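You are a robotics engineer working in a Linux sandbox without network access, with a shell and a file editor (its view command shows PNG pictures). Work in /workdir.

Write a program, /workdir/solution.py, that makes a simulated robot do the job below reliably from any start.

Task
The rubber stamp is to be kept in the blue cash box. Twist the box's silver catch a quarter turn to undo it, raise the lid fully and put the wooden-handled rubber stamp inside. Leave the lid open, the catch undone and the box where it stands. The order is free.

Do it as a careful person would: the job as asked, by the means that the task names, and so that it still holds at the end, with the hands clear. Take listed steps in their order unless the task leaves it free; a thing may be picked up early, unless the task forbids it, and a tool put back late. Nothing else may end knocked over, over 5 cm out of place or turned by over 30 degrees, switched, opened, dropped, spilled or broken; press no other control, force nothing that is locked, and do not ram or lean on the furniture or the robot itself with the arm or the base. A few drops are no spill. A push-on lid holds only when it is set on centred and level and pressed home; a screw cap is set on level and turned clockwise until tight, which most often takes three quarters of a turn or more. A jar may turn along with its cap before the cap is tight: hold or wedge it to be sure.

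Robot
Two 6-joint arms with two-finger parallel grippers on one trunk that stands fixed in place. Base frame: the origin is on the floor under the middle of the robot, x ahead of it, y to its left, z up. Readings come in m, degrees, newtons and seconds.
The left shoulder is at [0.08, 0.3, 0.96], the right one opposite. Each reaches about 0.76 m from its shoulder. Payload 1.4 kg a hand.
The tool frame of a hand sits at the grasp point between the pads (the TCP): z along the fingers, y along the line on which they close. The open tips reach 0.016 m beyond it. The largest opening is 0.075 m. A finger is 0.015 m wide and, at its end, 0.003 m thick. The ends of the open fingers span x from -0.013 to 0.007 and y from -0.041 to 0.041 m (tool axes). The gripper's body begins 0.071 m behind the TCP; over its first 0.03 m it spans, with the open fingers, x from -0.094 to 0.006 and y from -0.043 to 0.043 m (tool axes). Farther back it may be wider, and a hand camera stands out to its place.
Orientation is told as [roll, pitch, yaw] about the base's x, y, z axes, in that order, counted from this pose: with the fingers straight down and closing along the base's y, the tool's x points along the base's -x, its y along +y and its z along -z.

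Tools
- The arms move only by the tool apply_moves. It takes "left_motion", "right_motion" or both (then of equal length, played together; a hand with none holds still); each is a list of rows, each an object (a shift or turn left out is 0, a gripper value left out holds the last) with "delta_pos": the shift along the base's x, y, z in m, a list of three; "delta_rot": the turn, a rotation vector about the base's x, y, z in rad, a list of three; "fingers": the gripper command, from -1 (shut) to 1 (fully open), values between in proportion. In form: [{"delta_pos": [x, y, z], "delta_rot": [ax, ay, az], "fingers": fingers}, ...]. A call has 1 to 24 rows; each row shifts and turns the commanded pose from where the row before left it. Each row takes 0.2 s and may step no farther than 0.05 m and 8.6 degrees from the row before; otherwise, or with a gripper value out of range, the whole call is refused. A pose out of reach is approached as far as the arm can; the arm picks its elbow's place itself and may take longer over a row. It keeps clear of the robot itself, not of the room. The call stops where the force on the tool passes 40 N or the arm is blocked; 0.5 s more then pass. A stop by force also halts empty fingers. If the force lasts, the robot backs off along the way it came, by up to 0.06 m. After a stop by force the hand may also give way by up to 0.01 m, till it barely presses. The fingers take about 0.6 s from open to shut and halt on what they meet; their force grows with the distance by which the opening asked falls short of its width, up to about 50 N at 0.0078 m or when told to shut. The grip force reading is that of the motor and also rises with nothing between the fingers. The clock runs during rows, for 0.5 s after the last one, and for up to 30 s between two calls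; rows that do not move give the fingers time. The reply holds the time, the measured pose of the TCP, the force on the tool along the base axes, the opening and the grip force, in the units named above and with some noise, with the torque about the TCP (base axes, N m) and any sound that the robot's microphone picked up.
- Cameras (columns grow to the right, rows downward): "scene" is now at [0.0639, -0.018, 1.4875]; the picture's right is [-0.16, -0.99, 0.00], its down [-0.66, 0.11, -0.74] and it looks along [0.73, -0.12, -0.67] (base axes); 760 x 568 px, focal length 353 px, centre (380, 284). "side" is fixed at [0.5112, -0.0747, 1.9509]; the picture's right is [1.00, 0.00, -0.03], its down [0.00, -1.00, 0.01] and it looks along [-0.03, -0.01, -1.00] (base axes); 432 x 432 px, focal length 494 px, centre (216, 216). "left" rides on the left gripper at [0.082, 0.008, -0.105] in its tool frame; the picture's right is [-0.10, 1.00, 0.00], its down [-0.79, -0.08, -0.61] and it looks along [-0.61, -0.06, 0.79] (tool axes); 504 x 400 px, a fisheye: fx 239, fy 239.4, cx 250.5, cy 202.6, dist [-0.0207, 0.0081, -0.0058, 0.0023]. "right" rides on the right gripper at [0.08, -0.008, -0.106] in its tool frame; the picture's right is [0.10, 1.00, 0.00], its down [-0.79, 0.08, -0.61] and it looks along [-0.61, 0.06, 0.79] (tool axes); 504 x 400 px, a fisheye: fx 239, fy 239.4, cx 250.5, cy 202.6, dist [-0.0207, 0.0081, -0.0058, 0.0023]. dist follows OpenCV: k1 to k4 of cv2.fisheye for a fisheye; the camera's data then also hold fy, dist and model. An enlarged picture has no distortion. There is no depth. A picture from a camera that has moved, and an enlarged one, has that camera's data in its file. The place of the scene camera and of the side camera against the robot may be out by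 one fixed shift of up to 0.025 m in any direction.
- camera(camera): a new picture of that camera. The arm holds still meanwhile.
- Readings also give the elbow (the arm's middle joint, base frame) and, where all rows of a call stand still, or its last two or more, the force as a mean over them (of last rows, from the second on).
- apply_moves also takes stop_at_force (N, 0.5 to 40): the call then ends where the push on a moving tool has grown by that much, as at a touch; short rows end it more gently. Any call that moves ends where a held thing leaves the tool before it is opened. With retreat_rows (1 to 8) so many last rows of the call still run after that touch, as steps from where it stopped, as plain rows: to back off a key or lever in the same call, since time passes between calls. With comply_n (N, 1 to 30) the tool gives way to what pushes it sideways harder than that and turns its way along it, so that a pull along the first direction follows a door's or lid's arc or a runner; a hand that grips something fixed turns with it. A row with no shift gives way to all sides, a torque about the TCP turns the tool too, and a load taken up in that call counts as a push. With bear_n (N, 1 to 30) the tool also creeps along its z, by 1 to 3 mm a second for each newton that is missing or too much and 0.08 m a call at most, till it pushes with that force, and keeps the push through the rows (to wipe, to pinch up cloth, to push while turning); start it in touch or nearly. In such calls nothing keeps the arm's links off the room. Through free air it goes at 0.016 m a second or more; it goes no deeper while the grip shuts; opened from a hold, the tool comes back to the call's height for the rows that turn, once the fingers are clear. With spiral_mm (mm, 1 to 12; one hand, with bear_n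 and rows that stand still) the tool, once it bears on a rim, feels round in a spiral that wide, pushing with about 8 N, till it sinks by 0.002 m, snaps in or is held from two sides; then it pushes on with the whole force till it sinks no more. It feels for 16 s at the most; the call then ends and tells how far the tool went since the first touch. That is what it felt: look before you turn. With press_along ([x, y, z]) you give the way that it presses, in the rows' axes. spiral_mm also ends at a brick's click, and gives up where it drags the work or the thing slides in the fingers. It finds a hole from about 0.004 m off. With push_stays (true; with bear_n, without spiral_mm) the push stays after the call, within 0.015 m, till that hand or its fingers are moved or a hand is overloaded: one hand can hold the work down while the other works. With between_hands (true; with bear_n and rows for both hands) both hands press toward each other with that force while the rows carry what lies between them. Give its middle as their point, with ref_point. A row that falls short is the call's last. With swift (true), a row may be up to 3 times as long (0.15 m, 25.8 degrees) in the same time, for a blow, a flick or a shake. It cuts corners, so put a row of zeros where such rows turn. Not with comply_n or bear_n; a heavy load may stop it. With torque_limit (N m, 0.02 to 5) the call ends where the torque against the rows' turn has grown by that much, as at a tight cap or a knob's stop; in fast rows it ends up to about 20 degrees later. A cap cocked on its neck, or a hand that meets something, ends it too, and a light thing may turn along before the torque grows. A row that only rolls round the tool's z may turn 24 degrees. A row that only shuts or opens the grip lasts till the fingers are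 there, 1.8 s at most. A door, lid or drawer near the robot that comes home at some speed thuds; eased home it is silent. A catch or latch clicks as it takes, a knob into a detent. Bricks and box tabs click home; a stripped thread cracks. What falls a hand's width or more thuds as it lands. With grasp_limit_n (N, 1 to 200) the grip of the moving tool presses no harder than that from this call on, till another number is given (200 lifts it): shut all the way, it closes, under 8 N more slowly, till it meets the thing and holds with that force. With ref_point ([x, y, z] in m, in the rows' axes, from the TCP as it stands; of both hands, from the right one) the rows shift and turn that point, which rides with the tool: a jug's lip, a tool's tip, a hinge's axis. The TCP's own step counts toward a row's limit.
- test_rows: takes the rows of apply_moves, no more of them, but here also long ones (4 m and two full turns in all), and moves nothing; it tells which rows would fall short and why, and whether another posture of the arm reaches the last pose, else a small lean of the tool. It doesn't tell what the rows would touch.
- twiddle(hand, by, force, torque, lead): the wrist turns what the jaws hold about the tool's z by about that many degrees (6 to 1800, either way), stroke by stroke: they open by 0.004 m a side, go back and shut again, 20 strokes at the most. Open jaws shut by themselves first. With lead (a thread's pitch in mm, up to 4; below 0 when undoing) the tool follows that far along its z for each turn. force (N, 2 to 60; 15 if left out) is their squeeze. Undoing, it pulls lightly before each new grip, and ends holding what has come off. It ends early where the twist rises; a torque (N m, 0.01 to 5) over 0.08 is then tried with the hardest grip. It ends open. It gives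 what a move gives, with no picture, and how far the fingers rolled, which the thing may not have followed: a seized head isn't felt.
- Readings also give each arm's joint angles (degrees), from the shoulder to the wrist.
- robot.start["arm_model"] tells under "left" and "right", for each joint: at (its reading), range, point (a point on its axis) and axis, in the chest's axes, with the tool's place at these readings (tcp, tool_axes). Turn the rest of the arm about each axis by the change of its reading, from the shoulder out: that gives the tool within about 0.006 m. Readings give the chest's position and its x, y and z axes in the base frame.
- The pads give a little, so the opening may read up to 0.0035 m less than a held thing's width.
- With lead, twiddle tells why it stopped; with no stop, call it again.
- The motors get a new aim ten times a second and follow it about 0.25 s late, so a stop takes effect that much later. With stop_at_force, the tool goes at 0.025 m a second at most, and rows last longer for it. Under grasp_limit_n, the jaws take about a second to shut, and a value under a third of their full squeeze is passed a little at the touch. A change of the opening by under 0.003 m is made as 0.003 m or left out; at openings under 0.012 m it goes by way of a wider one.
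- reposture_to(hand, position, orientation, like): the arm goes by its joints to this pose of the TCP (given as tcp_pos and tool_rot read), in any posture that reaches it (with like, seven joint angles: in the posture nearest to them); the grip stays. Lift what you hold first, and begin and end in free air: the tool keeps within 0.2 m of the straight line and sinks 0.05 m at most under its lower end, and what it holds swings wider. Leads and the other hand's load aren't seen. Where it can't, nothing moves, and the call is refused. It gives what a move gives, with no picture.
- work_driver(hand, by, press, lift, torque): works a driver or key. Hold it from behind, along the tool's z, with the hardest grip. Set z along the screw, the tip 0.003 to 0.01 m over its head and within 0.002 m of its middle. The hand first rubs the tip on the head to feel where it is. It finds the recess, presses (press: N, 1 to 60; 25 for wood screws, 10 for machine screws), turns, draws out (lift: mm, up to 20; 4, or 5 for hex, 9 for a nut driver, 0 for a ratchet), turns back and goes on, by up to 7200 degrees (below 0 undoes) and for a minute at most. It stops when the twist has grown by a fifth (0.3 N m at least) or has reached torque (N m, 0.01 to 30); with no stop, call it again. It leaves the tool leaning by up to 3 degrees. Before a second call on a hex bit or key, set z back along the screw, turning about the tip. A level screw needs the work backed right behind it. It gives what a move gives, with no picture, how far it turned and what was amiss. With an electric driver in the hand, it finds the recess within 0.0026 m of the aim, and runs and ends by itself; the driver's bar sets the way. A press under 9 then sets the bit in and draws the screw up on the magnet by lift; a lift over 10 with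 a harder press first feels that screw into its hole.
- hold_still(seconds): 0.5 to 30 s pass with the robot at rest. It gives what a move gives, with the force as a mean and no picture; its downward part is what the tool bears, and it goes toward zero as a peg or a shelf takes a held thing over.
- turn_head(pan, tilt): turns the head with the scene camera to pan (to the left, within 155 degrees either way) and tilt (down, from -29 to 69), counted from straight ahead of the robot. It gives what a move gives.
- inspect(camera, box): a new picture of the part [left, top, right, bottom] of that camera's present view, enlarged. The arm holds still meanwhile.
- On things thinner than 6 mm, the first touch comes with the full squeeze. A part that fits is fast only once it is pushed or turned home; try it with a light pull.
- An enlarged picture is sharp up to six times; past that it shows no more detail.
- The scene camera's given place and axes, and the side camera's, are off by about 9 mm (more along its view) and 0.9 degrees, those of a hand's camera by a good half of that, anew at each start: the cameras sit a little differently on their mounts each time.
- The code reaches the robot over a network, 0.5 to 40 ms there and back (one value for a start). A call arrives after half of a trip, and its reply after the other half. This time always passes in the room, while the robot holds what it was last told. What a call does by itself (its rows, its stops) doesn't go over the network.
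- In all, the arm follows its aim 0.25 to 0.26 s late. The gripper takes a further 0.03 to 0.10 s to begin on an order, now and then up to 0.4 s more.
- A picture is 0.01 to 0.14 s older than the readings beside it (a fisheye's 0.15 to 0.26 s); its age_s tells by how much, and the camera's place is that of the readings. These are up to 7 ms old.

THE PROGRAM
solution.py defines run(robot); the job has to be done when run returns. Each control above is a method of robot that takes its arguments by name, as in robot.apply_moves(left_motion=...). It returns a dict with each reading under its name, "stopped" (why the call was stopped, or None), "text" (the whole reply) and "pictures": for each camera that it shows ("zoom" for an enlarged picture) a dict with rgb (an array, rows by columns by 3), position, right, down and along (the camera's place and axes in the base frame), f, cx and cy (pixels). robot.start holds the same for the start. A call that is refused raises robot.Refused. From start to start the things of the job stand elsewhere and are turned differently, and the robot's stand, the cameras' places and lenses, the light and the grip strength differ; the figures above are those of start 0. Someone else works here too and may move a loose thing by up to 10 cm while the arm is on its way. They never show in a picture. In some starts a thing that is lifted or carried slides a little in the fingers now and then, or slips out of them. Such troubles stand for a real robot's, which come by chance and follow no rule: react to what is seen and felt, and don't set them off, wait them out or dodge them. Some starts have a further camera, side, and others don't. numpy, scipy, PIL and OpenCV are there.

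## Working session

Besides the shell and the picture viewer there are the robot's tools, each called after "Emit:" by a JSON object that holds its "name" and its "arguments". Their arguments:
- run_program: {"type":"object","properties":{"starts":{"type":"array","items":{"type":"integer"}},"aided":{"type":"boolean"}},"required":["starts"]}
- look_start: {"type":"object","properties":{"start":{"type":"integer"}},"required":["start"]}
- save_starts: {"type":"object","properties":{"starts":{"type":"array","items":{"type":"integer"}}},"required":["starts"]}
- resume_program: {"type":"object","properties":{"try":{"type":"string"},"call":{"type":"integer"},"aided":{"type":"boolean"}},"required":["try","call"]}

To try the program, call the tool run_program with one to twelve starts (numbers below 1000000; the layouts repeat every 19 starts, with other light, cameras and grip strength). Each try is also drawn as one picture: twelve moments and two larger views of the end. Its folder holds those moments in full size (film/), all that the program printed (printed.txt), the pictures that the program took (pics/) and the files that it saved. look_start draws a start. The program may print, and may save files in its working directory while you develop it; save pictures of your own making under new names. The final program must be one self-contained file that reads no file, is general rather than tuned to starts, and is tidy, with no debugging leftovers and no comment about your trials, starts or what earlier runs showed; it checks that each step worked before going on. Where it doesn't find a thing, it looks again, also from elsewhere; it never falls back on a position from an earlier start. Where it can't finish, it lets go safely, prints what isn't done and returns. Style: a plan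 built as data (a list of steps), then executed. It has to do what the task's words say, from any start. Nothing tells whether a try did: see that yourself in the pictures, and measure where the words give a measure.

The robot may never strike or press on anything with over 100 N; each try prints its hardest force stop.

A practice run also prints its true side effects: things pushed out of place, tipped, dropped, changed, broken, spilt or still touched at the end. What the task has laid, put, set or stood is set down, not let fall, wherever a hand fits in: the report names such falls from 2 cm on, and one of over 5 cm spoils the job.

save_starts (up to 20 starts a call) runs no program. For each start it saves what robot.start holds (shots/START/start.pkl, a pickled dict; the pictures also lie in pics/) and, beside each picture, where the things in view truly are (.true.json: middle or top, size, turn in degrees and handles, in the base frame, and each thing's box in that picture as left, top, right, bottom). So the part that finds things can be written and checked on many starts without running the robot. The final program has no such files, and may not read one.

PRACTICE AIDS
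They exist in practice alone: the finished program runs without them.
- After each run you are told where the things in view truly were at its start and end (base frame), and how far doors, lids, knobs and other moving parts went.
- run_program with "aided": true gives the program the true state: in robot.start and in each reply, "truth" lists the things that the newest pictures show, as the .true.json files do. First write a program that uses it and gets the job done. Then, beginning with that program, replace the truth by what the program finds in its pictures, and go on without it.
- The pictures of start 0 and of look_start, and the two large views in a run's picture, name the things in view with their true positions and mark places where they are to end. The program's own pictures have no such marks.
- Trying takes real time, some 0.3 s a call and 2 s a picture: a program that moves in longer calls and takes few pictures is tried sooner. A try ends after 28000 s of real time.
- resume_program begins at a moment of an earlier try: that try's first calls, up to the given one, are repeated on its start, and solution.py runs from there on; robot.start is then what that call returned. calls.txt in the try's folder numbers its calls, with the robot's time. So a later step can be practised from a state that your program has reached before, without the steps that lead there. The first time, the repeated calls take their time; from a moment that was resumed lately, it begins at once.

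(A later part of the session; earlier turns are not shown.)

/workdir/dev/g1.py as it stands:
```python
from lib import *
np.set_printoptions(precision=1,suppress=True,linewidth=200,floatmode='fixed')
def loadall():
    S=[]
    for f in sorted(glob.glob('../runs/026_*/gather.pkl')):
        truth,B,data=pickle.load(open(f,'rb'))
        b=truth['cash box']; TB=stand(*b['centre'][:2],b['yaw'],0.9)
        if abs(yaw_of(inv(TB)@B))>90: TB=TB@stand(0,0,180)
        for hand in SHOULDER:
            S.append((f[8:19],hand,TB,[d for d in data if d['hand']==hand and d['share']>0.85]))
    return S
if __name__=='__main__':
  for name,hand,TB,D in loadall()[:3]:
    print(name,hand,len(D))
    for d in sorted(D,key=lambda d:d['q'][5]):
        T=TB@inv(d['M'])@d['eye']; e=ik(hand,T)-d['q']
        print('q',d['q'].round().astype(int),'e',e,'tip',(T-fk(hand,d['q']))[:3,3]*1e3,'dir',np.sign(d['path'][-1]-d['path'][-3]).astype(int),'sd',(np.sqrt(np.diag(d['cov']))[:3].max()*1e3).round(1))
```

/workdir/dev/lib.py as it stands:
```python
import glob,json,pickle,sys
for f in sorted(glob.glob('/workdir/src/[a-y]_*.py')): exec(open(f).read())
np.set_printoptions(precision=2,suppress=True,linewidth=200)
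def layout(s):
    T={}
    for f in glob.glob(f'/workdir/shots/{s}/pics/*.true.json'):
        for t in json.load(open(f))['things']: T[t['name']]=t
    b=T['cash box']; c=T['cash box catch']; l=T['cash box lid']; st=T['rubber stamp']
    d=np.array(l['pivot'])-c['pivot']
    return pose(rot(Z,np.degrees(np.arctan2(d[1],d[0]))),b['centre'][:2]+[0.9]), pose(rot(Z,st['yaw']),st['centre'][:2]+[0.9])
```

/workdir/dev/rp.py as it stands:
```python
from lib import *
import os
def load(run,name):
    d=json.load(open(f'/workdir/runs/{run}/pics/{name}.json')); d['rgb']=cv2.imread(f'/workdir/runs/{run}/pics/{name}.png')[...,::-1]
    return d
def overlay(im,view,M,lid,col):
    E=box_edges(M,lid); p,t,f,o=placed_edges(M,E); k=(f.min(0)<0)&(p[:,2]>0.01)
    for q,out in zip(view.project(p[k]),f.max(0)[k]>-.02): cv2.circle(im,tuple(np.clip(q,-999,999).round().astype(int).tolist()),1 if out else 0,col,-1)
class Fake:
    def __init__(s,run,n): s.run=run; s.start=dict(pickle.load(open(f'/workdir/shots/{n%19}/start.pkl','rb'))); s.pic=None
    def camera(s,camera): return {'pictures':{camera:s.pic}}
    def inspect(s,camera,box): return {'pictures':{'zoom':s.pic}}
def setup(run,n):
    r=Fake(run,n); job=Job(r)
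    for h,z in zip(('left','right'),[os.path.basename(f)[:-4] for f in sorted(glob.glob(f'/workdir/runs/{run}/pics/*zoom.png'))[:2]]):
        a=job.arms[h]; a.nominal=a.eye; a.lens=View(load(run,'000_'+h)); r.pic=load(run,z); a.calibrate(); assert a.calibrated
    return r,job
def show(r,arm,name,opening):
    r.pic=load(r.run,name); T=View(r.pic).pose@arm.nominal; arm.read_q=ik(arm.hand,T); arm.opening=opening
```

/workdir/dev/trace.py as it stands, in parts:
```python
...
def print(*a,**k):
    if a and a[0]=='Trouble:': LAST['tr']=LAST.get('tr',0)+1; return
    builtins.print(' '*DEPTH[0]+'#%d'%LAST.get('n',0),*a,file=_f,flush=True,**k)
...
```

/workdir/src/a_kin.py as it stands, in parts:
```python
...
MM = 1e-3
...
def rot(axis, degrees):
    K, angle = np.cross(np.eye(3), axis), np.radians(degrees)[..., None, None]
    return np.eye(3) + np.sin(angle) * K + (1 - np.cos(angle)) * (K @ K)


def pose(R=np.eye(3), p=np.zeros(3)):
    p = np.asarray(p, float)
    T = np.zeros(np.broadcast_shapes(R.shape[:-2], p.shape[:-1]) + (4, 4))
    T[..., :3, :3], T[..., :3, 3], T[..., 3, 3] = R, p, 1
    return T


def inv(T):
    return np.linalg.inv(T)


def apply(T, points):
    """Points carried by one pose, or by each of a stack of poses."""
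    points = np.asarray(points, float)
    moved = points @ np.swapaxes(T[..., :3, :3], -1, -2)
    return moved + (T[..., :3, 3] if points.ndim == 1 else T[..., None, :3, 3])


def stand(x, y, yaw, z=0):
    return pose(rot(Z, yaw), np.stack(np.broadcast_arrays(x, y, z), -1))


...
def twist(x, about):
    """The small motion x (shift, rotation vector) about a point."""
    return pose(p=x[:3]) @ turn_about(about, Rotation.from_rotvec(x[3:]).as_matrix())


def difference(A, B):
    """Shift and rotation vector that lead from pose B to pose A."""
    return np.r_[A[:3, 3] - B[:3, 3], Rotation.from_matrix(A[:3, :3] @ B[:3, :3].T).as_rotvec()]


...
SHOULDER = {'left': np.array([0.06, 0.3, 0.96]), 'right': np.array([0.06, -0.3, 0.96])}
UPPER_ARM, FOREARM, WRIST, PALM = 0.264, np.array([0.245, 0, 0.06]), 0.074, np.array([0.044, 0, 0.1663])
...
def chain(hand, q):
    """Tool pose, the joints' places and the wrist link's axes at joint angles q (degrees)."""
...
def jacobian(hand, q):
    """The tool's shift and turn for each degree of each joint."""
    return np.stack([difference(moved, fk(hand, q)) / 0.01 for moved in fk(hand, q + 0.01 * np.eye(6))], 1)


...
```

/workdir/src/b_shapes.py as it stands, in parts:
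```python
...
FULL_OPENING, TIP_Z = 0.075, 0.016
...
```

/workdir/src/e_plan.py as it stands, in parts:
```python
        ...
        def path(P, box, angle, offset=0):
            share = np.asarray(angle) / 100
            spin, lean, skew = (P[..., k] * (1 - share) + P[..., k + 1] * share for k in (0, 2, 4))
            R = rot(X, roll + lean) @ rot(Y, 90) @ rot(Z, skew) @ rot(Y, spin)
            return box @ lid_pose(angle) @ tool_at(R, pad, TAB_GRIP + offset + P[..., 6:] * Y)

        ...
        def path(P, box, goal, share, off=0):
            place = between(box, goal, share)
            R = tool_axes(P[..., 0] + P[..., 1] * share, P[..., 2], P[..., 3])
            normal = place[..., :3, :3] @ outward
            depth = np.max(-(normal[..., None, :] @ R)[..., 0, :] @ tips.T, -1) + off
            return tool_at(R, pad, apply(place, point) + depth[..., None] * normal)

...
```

```bash
cd /workdir/dev; cat > g2.py <<'E'
from g1 import *
S=loadall()
def torques(hand,q):
    # rough gravity torque (Nm) per joint
    def E(q):
        T,J,R=chain(hand,q); 
        return 9.8*(1.2*(J[0]+J[1])[2]/2+1.2*(J[1]+J[2])[2]/2+0.4*J[3][2]+0.7*apply(T,[-0.035,0,-0.09])[2])
    return np.array([-(E(q+0.01*e)-E(q))/np.radians(0.01) for e in np.eye(6)])
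def model(hand,d,P):
    g=lambda k,n: P.get(k,np.zeros(n))
    q=d['q']+g('off',6)+g('flex',6)*d['tau']+g('play',6)*np.tanh(d['tau']/0.1)+g('dirn',6)*d['dir']+g('scale',6)*d['q']/60
    L=g('len',4)*MM; tl=g('tilt',4)
    R=rot(Z,q[0]); p=SHOULDER[hand]+R@((0.02+L[3])*X)
    for k,(angle,link) in enumerate(((q[1],(UPPER_ARM+L[0])*Z),(q[2]-90,FOREARM+L[1]*X),(q[3],(WRIST+L[2])*X))):
        R=R@rot(X,tl[k])@rot(Y,angle); p=p+R@link
    R=R@rot(X,tl[3])@rot(Z,q[4])@rot(X,q[5])@rot(Y,90)
    T=pose(R,p+R@PALM)
    T=twist(np.r_[g('shift',3)*MM,np.radians(g('lean',2)),0],SHOULDER[hand])@T
    e=g('eye',6)
    return T@inv(twist(np.r_[e[:3]*MM,np.radians(e[3:])],np.zeros(3))@d['eye'])
SZ=dict(off=(6,3),eye=(6,np.repeat([3,.6],3)),shift=(3,8),lean=(2,1),len=(4,5),tilt=(4,1),flex=(6,np.array([.01,.3,.5,1,1,1])),play=(6,1),dirn=(6,.5),scale=(6,1))
def fit(keys,show=False):
    tips=[];angs=[]
    for name,hand,TB,D in S:
        for d in D:
            if 'tau' not in d:
                d['tau']=torques(hand,d['q']); d['dir']=np.sign(d['path'][-1]-d['path'][-3])
                d['W']=inv(np.linalg.cholesky(d['cov']*4+np.diag(np.repeat([0.7*MM,0.002],3)**2)))
        def unpack(x):
            P={};i=0
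            for k in keys: P[k]=x[i:i+SZ[k][0]]*SZ[k][1]; i+=SZ[k][0]
            return P
        def diffs(x):
            P=unpack(x); B=TB@stand(x[-3]*.4*MM,x[-2]*.4*MM,x[-1]*.3); out=[]
            for d in D:
                E=inv(model(hand,d,P))@B@inv(d['M']); out.append(E)
            return out
        def res(x): return np.r_[np.concatenate([d['W']@difference(E,pose()) for d,E in zip(D,diffs(x))]),x]
        r=least_squares(res,np.zeros(sum(SZ[k][0] for k in keys)+3),loss='soft_l1',max_nfev=8)
        Es=diffs(r.x); t=[np.linalg.norm(apply(E,d['eye'][:3,3])-d['eye'][:3,3])*1e3 for d,E in zip(D,Es)]
        tips+=t; angs+=[np.degrees(np.linalg.norm(difference(E,pose())[3:])) for E in Es]
        if show: print(name[4:],hand[0],*['%s %s'%kv for kv in unpack(r.x).items()])
    print(keys,'tip rms %.2f med %.2f ang rms %.2f'%(np.sqrt(np.mean(np.square(tips))),np.median(tips),np.sqrt(np.mean(np.square(angs)))),flush=True)
if __name__=='__main__':
    from multiprocessing import Pool
    with Pool(2) as p: p.map(fit,[['off'],['off','eye']]+[['off','eye',k] for k in ('shift','lean','len','tilt','flex','play','dirn','scale')],1)
E
OMP_NUM_THREADS=1 timeout 570 python3 g2.py
```

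```text
multiprocessing.pool.RemoteTraceback: 
"""
Traceback (most recent call last):
  File "/workdir/dev/g2.py", line 27, in fit
    d['tau']=torques(hand,d['q']); d['dir']=np.sign(d['path'][-1]-d['path'][-3])
                                                                  ~~~~~~~~~^^^^
IndexError: index -3 is out of bounds for axis 0 with size 2
"""

The above exception was the direct cause of the following exception:

Traceback (most recent call last):
  File "/workdir/dev/g2.py", line 46, in <module>
    with Pool(2) as p: p.map(fit,[['off'],['off','eye']]+[['off','eye',k] for k in ('shift','lean','len','tilt','flex','play','dirn','scale')],1)
                       ~~~~~^^^^^^^^^^^^^^^^^^^^^^^^^^^^^^^^^^^^^^^^^^^^^^^^^^^^^^^^^^^^^^^^^^^^^^^^^^^^^^^^^^^^^^^^^^^^^^^^^^^^^^^^^^^^^^^^^^^^^
IndexError: index -3 is out of bounds for axis 0 with size 2
```

```bash
cd /workdir/dev; sed -i "s/d\['path'\]\[-3\]/d['path'][0]/" g1.py g2.py; OMP_NUM_THREADS=1 timeout 570 python3 g2.py
```

```text
['off'] tip rms 3.82 med 2.80 ang rms 0.75
['off', 'eye'] tip rms 2.60 med 1.95 ang rms 0.65
['off', 'eye', 'shift'] tip rms 2.10 med 1.71 ang rms 0.63
['off', 'eye', 'lean'] tip rms 2.83 med 1.86 ang rms 0.74
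['off', 'eye', 'len'] tip rms 2.33 med 1.71 ang rms 0.62
['off', 'eye', 'tilt'] tip rms 3.00 med 2.05 ang rms 0.68
['off', 'eye', 'flex'] tip rms 2.68 med 1.83 ang rms 0.71
['off', 'eye', 'play'] tip rms 2.54 med 1.93 ang rms 0.64
['off', 'eye', 'dirn'] tip rms 3.64 med 1.83 ang rms 0.79
['off', 'eye', 'scale'] tip rms 2.31 med 1.78 ang rms 0.71
```

```bash
cd /workdir/dev; cat > g3.py <<'E'
from g2 import *
from scipy.optimize import minimize
KEYS=dict(off=6,eye=6,shift=3,lean=2,len=4,tilt=4,flex=6,play=6,dirn=6,scale=6)
def lin():
    out=[]
    for name,hand,TB,D in S:
        for d in D: d['tau']=torques(hand,d['q']); d['dir']=np.sign(d['path'][-1]-d['path'][0])
        r=lambda P,B=TB: np.array([difference(inv(model(hand,d,P))@B@inv(d['M']),pose()) for d in D])
        W=[inv(np.linalg.cholesky(d['cov']*4+np.diag(np.repeat([1*MM,0.004],3)**2))) for d in D]
        off=least_squares(lambda x:np.r_[np.concatenate([w@e for w,e in zip(W,r({'off':x}))]),x/3],np.zeros(6)).x
        r0=r({'off':off}); J={}
        for k,n in KEYS.items():
            J[k]=np.stack([(r({'off':off,**{k:(off if k=='off' else 0)+0.01*e}})-r0)/0.01 for e in np.eye(n)],-1)
        J['box']=np.stack([(r({'off':off},TB@stand(*(0.01*e*[MM,MM,1])))-r0)/0.01 for e in np.eye(3)],-1)
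        out.append((name,hand,-(r0-J['off']@off),J,[d['cov'] for d in D],D))
    return out
if not __import__('os').path.exists('/tmp/lin.pkl'): pickle.dump(lin(),open('/tmp/lin.pkl','wb'))
Ls=pickle.load(open('/tmp/lin.pkl','rb'))
from scipy.linalg import block_diag,cho_factor,cho_solve
def K(L,sd):
    name,hand,y,J,covs,D=L; n=len(y)
    N=block_diag(*[c*sd['cs']**2+np.diag(np.repeat([sd['np']*MM,np.radians(sd['na'])],3)**2)+(j*sd['white']**2)@j.T for c,j in zip(covs,J['off'])])
    A=np.concatenate([J[k].reshape(6*n,-1)*sd[k] for k in J if k in sd],1)
    return N,A
def nll(sd):
    t=0
    for L in Ls:
        N,A=K(L,sd); c=cho_factor(N+A@A.T); y=L[2].ravel(); t+=0.5*y@cho_solve(c,y)+np.log(np.diag(c[0])).sum()
    return t
def opt(sd):
    keys=[k for k in sd if k!='box']; sizes=[np.size(sd[k]) for k in keys]
    def un(x): return {**{k:np.exp(v) if len(v)>1 else np.exp(v[0]) for k,v in zip(keys,np.split(x,np.cumsum(sizes)[:-1]))},'box':sd['box']}
    r=minimize(lambda x:nll(un(x)),np.log(np.concatenate([np.ravel(sd[k]) for k in keys])),method='L-BFGS-B',bounds=[(-6,3)]*sum(sizes),options=dict(maxiter=25))
    return r.fun,un(r.x)
base=dict(off=np.full(6,1.5),eye=np.repeat([3,.5],3),box=np.array([.3,.3,.3]),cs=1.5,np=.5,na=.1,white=np.full(6,.2))
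def job(ks):
    f,sd=opt({**base,**{k:np.full(KEYS[k],3. if k in('shift','len') else .3) for k in ks}})
    np.set_printoptions(precision=2); print(ks,'%.0f'%f,*['%s %s'%(k,np.round(v,2)) for k,v in sd.items() if k!='box'],flush=True); return sd
if __name__=='__main__':
    from multiprocessing import Pool
    with Pool(2) as p: p.map(job,[[]]+[[k] for k in ('shift','lean','len','tilt','flex','play','dirn','scale')],1)
E
OMP_NUM_THREADS=1 timeout 570 python3 g3.py
```

```text
[] -5145 off [0.65 1.39 2.09 3.27 1.67 1.80] eye [0.04 3.00 4.53 0.36 0.01 0.65] cs 1.48 np 0.86 na 0.01 white [0.10 0.00 0.14 0.01 0.01 0.00]
['shift'] -5434 off [0.73 0.28 0.48 2.81 1.67 1.78] eye [0.10 1.04 2.76 0.38 0.05 0.61] cs 1.43 np 0.24 na 0.01 white [0.12 0.05 0.01 0.01 0.05 0.01] shift [12.29  2.13  2.00]
['lean'] -5185 off [0.63 1.50 2.05 3.30 1.62 1.63] eye [0.02 3.02 4.69 0.37 0.01 0.64] cs 1.4 np 0.73 na 0.01 white [0.11 0.00 0.15 0.00 0.01 0.00] lean [0.32 0.51]
['len'] -5366 off [0.62 0.23 0.34 2.74 1.69 1.80] eye [0.09 3.56 4.28 0.35 0.09 0.63] cs 1.43 np 0.39 na 0.01 white [0.12 0.04 0.01 0.00 0.05 0.01] len [1.24 2.36 2.38 6.11]
['tilt'] -5161 off [0.61 1.40 2.11 3.49 1.59 1.71] eye [0.05 3.14 4.58 0.36 0.02 0.65] cs 1.41 np 0.8 na 0.01 white [0.11 0.00 0.15 0.00 0.01 0.00] tilt [0.37 0.10 0.03 0.04]
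['flex'] -5201 off [0.66 2.28 2.59 2.63 1.75 1.78] eye [0.04 2.31 4.10 0.34 0.01 0.67] cs 1.61 np 0.7 na 0.01 white [0.11 0.00 0.00 0.00 0.02 0.01] flex [0.30 0.10 0.24 0.57 0.23 0.31]
['play'] -5147 off [0.65 1.36 2.07 3.27 1.66 1.79] eye [0.06 3.02 4.50 0.35 0.02 0.65] cs 1.47 np 0.87 na 0.01 white [0.10 0.00 0.14 0.01 0.01 0.00] play [0.30 0.30 0.33 0.47 0.09 0.05]
['dirn'] -5230 off [0.62 1.34 1.99 3.29 1.64 1.80] eye [0.03 3.11 5.31 0.34 0.01 0.68] cs 1.63 np 0.54 na 0.0 white [0.00 0.00 0.14 0.01 0.00 0.01] dirn [0.12 0.04 0.10 0.01 0.01 0.00]
['scale'] -5261 off [0.64 1.51 2.93 3.30 1.70 1.83] eye [0.03 2.96 4.14 0.33 0.02 0.73] cs 1.55 np 0.61 na 0.01 white [0.11 0.00 0.01 0.00 0.03 0.00] scale [0.21 0.08 0.52 0.10 0.05 0.01]
```

```bash
cd /workdir/dev; cat > g4.py <<'E'
from g3 import *
sd=dict(off=np.array([.7,.5,.5,2.8,1.7,1.8]),eye=np.array([1,2,3,.4,.1,.6]),shift=np.array([12,3,3]),lean=np.array([.2,.2]),len=np.array([1,1,1,1.]),flex=np.full(6,.1),dirn=np.full(6,.1),box=np.array([.3,.3,.3]),cs=1.43,np=.24,na=.01,white=np.array([.08,.05,.01,.01,.05,.01]))
np.set_printoptions(precision=1)
for L in Ls:
    N,A=K(L,sd); x=A.T@np.linalg.solve(N+A@A.T,L[2].ravel()); i=0; o=''
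    for k in L[3]:
        if k in sd: n=L[3][k].shape[-1]; o+=' %s %s'%(k,np.round(x[i:i+n]*sd[k],2 if k in('flex','dirn') else 1).tolist()); i+=n
    print(L[0][4:],L[1][0],o.replace(', ',' '))
for ks in (['shift','dirn'],['shift','flex'],['shift','len'],['shift','lean'],['shift','play']): job(ks)
E
OMP_NUM_THREADS=1 timeout 570 python3 g4.py
```

```text
start26 l  off [-0.6 0.2 0.3 -2.7 2.0 1.9] eye [0.2 -0.7 3.2 -0.1 0.0 0.6] shift [-10.1 -1.9 3.0] lean [0.2 -0.6] len [0.1 0.6 -0.2 0.4] flex [0.0 0.03 0.07 -0.01 0.01 0.0] dirn [-0.1 -0.03 -0.02 -0.01 0.02 -0.02] box [0.0 0.0 -0.1]
start26 r  off [-0.3 -0.2 0.3 -0.0 0.3 2.5] eye [0.2 0.7 3.1 0.2 0.0 0.0] shift [0.7 -0.5 0.1] lean [-0.3 -0.3] len [0.9 -0.1 -0.1 -0.2] flex [0.0 0.03 0.07 0.03 0.03 0.0] dirn [-0.08 -0.03 -0.01 0.02 -0.02 -0.01] box [0.0 0.0 -0.0]
start43 l  off [-0.4 -0.7 0.0 -1.6 0.6 0.3] eye [-0.3 -0.5 4.6 0.3 -0.0 -0.9] shift [-5.0 -0.3 -1.3] lean [0.1 -0.3] len [-0.1 0.6 -0.2 -0.1] flex [0.0 0.08 0.06 -0.05 0.05 0.0] dirn [-0.09 -0.04 -0.01 0.05 -0.01 -0.03] box [0.0 0.0 0.0]
start43 r  off [-0.2 -0.3 0.1 0.9 0.2 -2.1] eye [0.1 -2.4 3.2 -0.6 0.0 0.6] shift [3.8 2.5 -2.6] lean [-0.1 -0.3] len [0.6 0.5 -0.1 0.2] flex [0.0 0.03 0.08 0.02 0.07 0.0] dirn [-0.14 -0.04 -0.03 0.01 -0.0 0.03] box [0.0 -0.0 0.2]
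start46 l  off [-0.6 0.6 -0.4 4.3 1.8 0.4] eye [0.2 0.8 3.7 0.6 0.0 0.4] shift [15.2 -0.5 -0.7] lean [0.2 -0.2] len [-0.8 -0.3 0.5 -0.1] flex [0.0 0.02 0.02 -0.0 0.06 -0.0] dirn [-0.15 -0.05 -0.0 -0.0 -0.02 -0.04] box [-0.0 -0.0 0.1]
start46 r  off [-0.3 -0.0 -0.1 2.0 0.4 -2.5] eye [-0.0 0.2 2.1 -0.2 -0.0 -0.2] shift [5.5 1.2 -2.0] lean [-0.3 -0.3] len [0.9 -0.4 0.2 0.5] flex [0.0 0.02 0.05 0.06 0.11 0.01] dirn [-0.12 -0.05 -0.0 -0.02 -0.12 -0.01] box [0.0 -0.0 0.1]
start48 l  off [1.6 0.2 -0.0 -5.2 -3.7 0.8] eye [-0.4 -0.9 2.2 -0.5 -0.0 -0.5] shift [-23.9 -1.7 2.5] lean [0.2 -0.1] len [0.0 -0.4 -0.4 -0.1] flex [0.0 0.02 -0.03 0.01 -0.0 0.0] dirn [-0.08 -0.01 -0.01 -0.01 0.03 -0.03] box [-0.0 0.0 -0.5]
start48 r  off [0.4 -0.2 0.1 -0.4 -0.4 0.2] eye [0.2 -0.8 3.4 -0.3 0.0 0.6] shift [-2.3 -2.2 -0.4] lean [-0.4 -0.3] len [0.4 0.1 0.3 0.0] flex [0.0 0.03 0.01 -0.0 0.05 -0.0] dirn [-0.14 -0.04 0.0 -0.0 -0.07 -0.03] box [-0.0 -0.0 -0.3]
['shift', 'dirn'] -5522 off [0.67 0.34 0.37 2.88 1.71 1.80] eye [0.06 1.11 3.60 0.40 0.06 0.61] cs 1.49 np 0.15 na 0.01 white [0.03 0.04 0.02 0.00 0.02 0.01] shift [11.65  1.43  2.31] dirn [0.12 0.03 0.00 0.00 0.02 0.01]
['shift', 'flex'] -5440 off [0.71 0.27 0.17 2.83 1.68 1.78] eye [0.09 1.01 2.64 0.36 0.06 0.59] cs 1.45 np 0.09 na 0.01 white [0.12 0.05 0.01 0.00 0.03 0.01] shift [12.28  1.95  1.93] flex [0.30 0.01 0.08 0.22 0.35 0.26]
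['shift', 'len'] -5441 off [0.72 0.24 0.32 2.77 1.69 1.79] eye [0.10 0.88 2.61 0.36 0.05 0.62] cs 1.43 np 0.12 na 0.01 white [0.12 0.05 0.02 0.01 0.03 0.01] shift [12.04  2.19  2.47] len [1.43 0.44 1.09 0.52]
['shift', 'lean'] -5499 off [0.68 0.48 0.49 2.77 1.64 1.60] eye [0.03 1.01 2.69 0.38 0.10 0.50] cs 1.31 np 0.22 na 0.01 white [0.11 0.03 0.01 0.00 0.08 0.00] shift [11.54  0.52  2.15] lean [0.24 0.48]
['shift', 'play'] -5436 off [0.69 0.15 0.40 2.72 1.68 1.76] eye [0.10 1.05 2.72 0.34 0.07 0.60] cs 1.42 np 0.18 na 0.01 white [0.12 0.05 0.01 0.01 0.05 0.01] shift [11.42  2.12  1.82] play [0.30 0.29 0.33 0.37 0.10 0.05]
```

```bash
cd /workdir/dev; cat > g5.py <<'E'
from g3 import *
import g3
np.set_printoptions(precision=2)
q0=np.array([0,26.5,92.5,61,0,0.])
for L in Ls:
    name,hand,y,J,covs,D=L; sg=1 if hand=='left' else -1
    J['tied']=J['off']-J['shift']@(jacobian(hand,q0)[:3]*1e3)
    J['tied4']=J['off']-J['shift']@(jacobian(hand,q0)[:3]*1e3*[0,0,0,1,0,0])
    # constants: eye z, lean, dirn, flex
    J['const']=np.concatenate([J['eye']*[1,sg,1,1,sg,sg],J['lean']*[sg,1],J['dirn'][...,:2],J['flex'][...,1:],J['shift']*[1,sg,1],J['len'],J['off']*[sg,1,1,1,sg,sg]],-1)
names=['ex','ey','ez','erx','ery','erz','lx','ly','d1','d2','f2','f3','f4','f5','f6','sx','sy','sz','L1','L2','L3','L0','o1','o2','o3','o4','o5','o6']
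pc=np.array([2,2,4,.3,.3,.3,.5,.5,.2,.2,.1,.2,.4,.4,.4,2,2,2,1,1,1,1,.3,.3,.3,.3,.3,.3])
def consts(sd,pc):
    H=np.diag(1/(pc**2+1e-12)); g=0
    for L in Ls:
        N,A=K(L,sd); C=inv(N+A@A.T); B=L[3]['const'].reshape(len(N),-1); H=H+B.T@C@B; g=g+B.T@C@L[2].ravel()
    return np.linalg.solve(H,g),np.sqrt(np.diag(inv(H)))
Y0=[L[2].copy() for L in Ls]
def trial(key,pc=pc):
    sd={k:v for k,v in base.items() if k!='off'}; sd[key]=np.array([.7,.4,.4,2.8,1.7,1.8]); sd['shift']=np.full(3,2. if key!='off' else 10); sd['white']=np.full(6,.04); sd['np']=.2; sd['na']=.02
    for it in range(2):
        for L,y in zip(Ls,Y0): L[2][:]=y
        c,s=consts(sd,pc)
        for L,y in zip(Ls,Y0): L[2][:]=y-L[3]['const']@c
        f,sd=opt(sd)
    print(key,'%.0f'%f,*['%s %s'%(k,np.round(v,2)) for k,v in sd.items() if k!='box']); print(*['%s %.2f(%.2f)'%a for a in zip(names,c,s) if a[2]>1e-4],flush=True)
    return sd
if __name__=='__main__':
    from multiprocessing import Pool
    with Pool(2) as p: p.map(trial,['off','tied','tied4'],1)
E
OMP_NUM_THREADS=1 timeout 570 python3 g5.py
```

```text
off -5735 eye [0.02 0.86 0.36 0.36 0.11 0.42] cs 1.29 np 0.2 na 0.01 white [0.03 0.00 0.01 0.00 0.01 0.00] off [0.67 0.18 0.34 2.82 1.66 1.55] shift [11.19  0.50  2.52]
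ex -0.04(0.15) ey 0.49(0.33) ez 2.69(0.25) erx -0.11(0.12) ery -0.03(0.05) erz -0.11(0.14) lx 0.07(0.04) ly -0.76(0.07) d1 -0.13(0.00) d2 -0.03(0.00) f2 0.04(0.01) f3 0.12(0.03) f4 -0.06(0.08) f5 0.96(0.10) f6 0.41(0.33) sx -0.42(1.79) sy -0.78(0.92) sz 0.43(0.98) L1 -0.37(0.35) L2 -0.12(0.32) L3 -0.25(0.40) L0 0.12(0.58) o1 0.05(0.20) o2 0.33(0.18) o3 -0.20(0.21) o4 -0.03(0.29) o5 -0.01(0.27) o6 0.16(0.26)
tied -5774 eye [0.03 0.66 0.44 0.35 0.11 0.41] cs 1.29 np 0.2 na 0.01 white [0.03 0.00 0.01 0.01 0.01 0.00] tied [0.59 0.18 0.34 2.87 1.66 1.55] shift [0.26 0.72 0.29]
ex -0.06(0.15) ey 0.52(0.26) ez 2.57(0.25) erx -0.11(0.11) ery -0.03(0.05) erz -0.12(0.14) lx 0.05(0.04) ly -0.77(0.07) d1 -0.13(0.00) d2 -0.03(0.00) f2 0.04(0.01) f3 0.12(0.03) f4 -0.04(0.08) f5 0.97(0.10) f6 0.37(0.33) sx -0.24(1.22) sy -0.01(1.22) sz 0.30(0.75) L1 -0.41(0.34) L2 0.02(0.31) L3 -0.29(0.40) L0 0.17(0.57) o1 0.04(0.16) o2 0.33(0.18) o3 -0.17(0.20) o4 -0.01(0.25) o5 -0.01(0.25) o6 0.16(0.26)
tied4 -5756 eye [0.03 0.77 0.36 0.35 0.11 0.43] cs 1.29 np 0.22 na 0.01 white [0.03 0.00 0.00 0.00 0.01 0.00] tied4 [0.69 0.16 0.26 2.83 1.66 1.55] shift [0.72 2.36 0.86]
ex -0.03(0.14) ey 0.48(0.29) ez 2.66(0.24) erx -0.10(0.12) ery -0.03(0.04) erz -0.12(0.14) lx 0.07(0.04) ly -0.76(0.07) d1 -0.13(0.00) d2 -0.03(0.00) f2 0.04(0.01) f3 0.12(0.03) f4 -0.04(0.08) f5 0.96(0.10) f6 0.39(0.33) sx -0.31(1.19) sy -0.63(1.09) sz 0.25(0.66) L1 -0.36(0.34) L2 -0.07(0.32) L3 -0.23(0.40) L0 0.12(0.58) o1 0.05(0.20) o2 0.33(0.17) o3 -0.20(0.20) o4 -0.01(0.25) o5 -0.01(0.27) o6 0.14(0.27)
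```

```bash
cd /workdir/dev; cat > g6.py <<'E'
import g5
from g5 import *
for L in Ls:
    name,hand,y,J,covs,D=L
    sc=np.array([np.r_[d['M'][:3,3]+d['M'][:3,:3]@[0,0,.04],0,0,0]*0.01 for d in D])[...,None]
    jz=np.array([-jacobian(hand,d['q'])[2]*57.3 for d in D])   # lever of the TCP, m
    J['const']=np.concatenate([J['const'],sc,J['off'][...,1:]*jz[:,None,1:]],-1)
names+=['scale','g2','g3','g4','g5','g6']; P=np.r_[pc,1,2,3,5,8,8]
sd=dict(eye=np.array([.05,.7,.45,.35,.11,.41]),cs=1.29,np=.2,na=.01,white=np.array([.04,.01,.01,.01,.01,.01]),tied=np.array([.6,.2,.35,2.9,1.7,1.6]),shift=np.full(3,.5),box=np.full(3,.3))
def test(use,sd=sd):
    p=P*[n in use for n in names]+1e-6
    for L,y in zip(Ls,Y0): L[2][:]=y
    c,s=consts(sd,p)
    for L,y in zip(Ls,Y0): L[2][:]=y-L[3]['const']@c
    # predict each view's tip from three other views
    err=[]; rng=np.random.default_rng(0)
    for L in Ls:
        N,A=K(L,sd); C=N+A@A.T; y=L[2].ravel(); n=len(L[2])
        for t in range(30):
            k=rng.permutation(n); i=(k[:3,None]*6+np.arange(6)).ravel(); r=(y-C[:,i]@np.linalg.solve(C[np.ix_(i,i)],y[i])).reshape(n,6)
            for m in k[3:]: err.append(r[m,:3]+np.cross(r[m,3:],L[5][m]['eye'][:3,3]))
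    print('%.0f'%nll(sd),'tip rms %.2f'%(np.sqrt(np.mean(np.square(err))*3)*1e3),*['%s %.2f(%.2f)'%a for a in zip(names,c,s) if a[2]>1e-4])
old=dict(off=np.array([1,1.5,1.5,2,2,4.]),cs=1.,np=.5,na=.17,white=np.full(6,.3),box=np.full(3,.3))
test([],old)
for use in ([],['ez'],['scale'],['ez','scale'],['ez','ly'],['ez','ly','d1'],['ez','ly','d1','g2','g3'],['ez','ly','d1','g2','g3','g5'],['ez','ly','g2','g3','g5'],['ez','d1','g2','g3','g5','o2','sz'],['ez','ly','d1','g2','g3','g4','g5','g6','o2','sx','sz','scale'],names[:-5]): test(use)
E
OMP_NUM_THREADS=1 timeout 570 python3 g6.py; cat > g7.py <<'E'
from rp import *
out=[]
for run in sorted(os.listdir('../runs')):
    if int(run[:3])<16 or run[:3] in('025','021','022','023'): continue
    try: r,job=setup(run,int(run.split('start')[1]))
    except Exception as e: continue
    for a in job.arms.values(): d=difference(a.eye@inv(a.nominal),pose()); out.append(np.r_[(apply(a.eye,TIP_Z*Z)-apply(a.nominal,TIP_Z*Z))*1e3,d[:3]*1e3,np.degrees(d[3:])])
out=np.array(out); print(len(out),out.mean(0),out.std(0))
E
python3 g7.py
```

```text
-4636 tip rms 4.76
-5079 tip rms 2.80
-5206 tip rms 2.45 ez 2.94(0.18)
-5103 tip rms 2.64 scale 0.39(0.06)
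-5216 tip rms 2.44 ez 3.61(0.24) scale -0.32(0.07)
-5218 tip rms 2.51 ez 2.92(0.18) ly -0.12(0.02)
-5471 tip rms 2.26 ez 3.43(0.19) ly -0.08(0.02) d1 -0.11(0.01)
-5597 tip rms 1.84 ez 3.09(0.19) ly -0.46(0.04) d1 -0.12(0.01) g2 1.00(0.09) g3 0.54(0.10)
-5684 tip rms 1.83 ez 2.60(0.20) ly -0.70(0.04) d1 -0.13(0.01) g2 1.16(0.09) g3 0.68(0.10) g5 3.15(0.24)
-5374 tip rms 2.23 ez 2.23(0.20) ly -0.64(0.04) g2 1.07(0.09) g3 0.63(0.10) g5 1.96(0.23)
-5542 tip rms 1.88 ez 2.79(0.20) d1 -0.13(0.01) sz 2.16(0.55) o2 0.19(0.11) g2 0.14(0.13) g3 0.92(0.12) g5 1.58(0.24)
-5717 tip rms 1.74 ez 2.82(0.26) ly -0.80(0.04) d1 -0.13(0.01) sx -1.70(0.45) sz 0.17(0.64) o2 0.29(0.12) scale -0.09(0.09) g2 0.82(0.15) g3 0.89(0.23) g4 -1.17(0.42) g5 3.14(0.26) g6 1.54(0.83)
-5770 tip rms 1.67 ex -0.07(0.14) ey 0.50(0.26) ez 2.56(0.32) erx -0.11(0.12) ery -0.03(0.04) erz -0.12(0.14) lx 0.06(0.04) ly -0.77(0.07) d1 -0.13(0.01) d2 -0.03(0.00) f2 0.04(0.01) f3 0.12(0.03) f4 -0.03(0.08) f5 0.95(0.10) f6 0.38(0.33) sx -0.01(1.33) sy 0.01(1.24) sz 0.21(0.77) L1 -0.43(0.49) L2 -0.07(0.44) L3 -0.31(0.44) L0 0.04(0.58) o1 0.03(0.16) o2 0.33(0.18) o3 -0.19(0.20) o4 -0.03(0.26) o5 -0.01(0.26) o6 0.15(0.26) scale 0.04(0.18)
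46 [ 0.45 -0.52 -3.37  0.41 -0.47 -3.37  0.02  0.01  0.04] [3.5  3.48 6.52 3.21 3.2  6.51 0.11 0.12 0.32]
```

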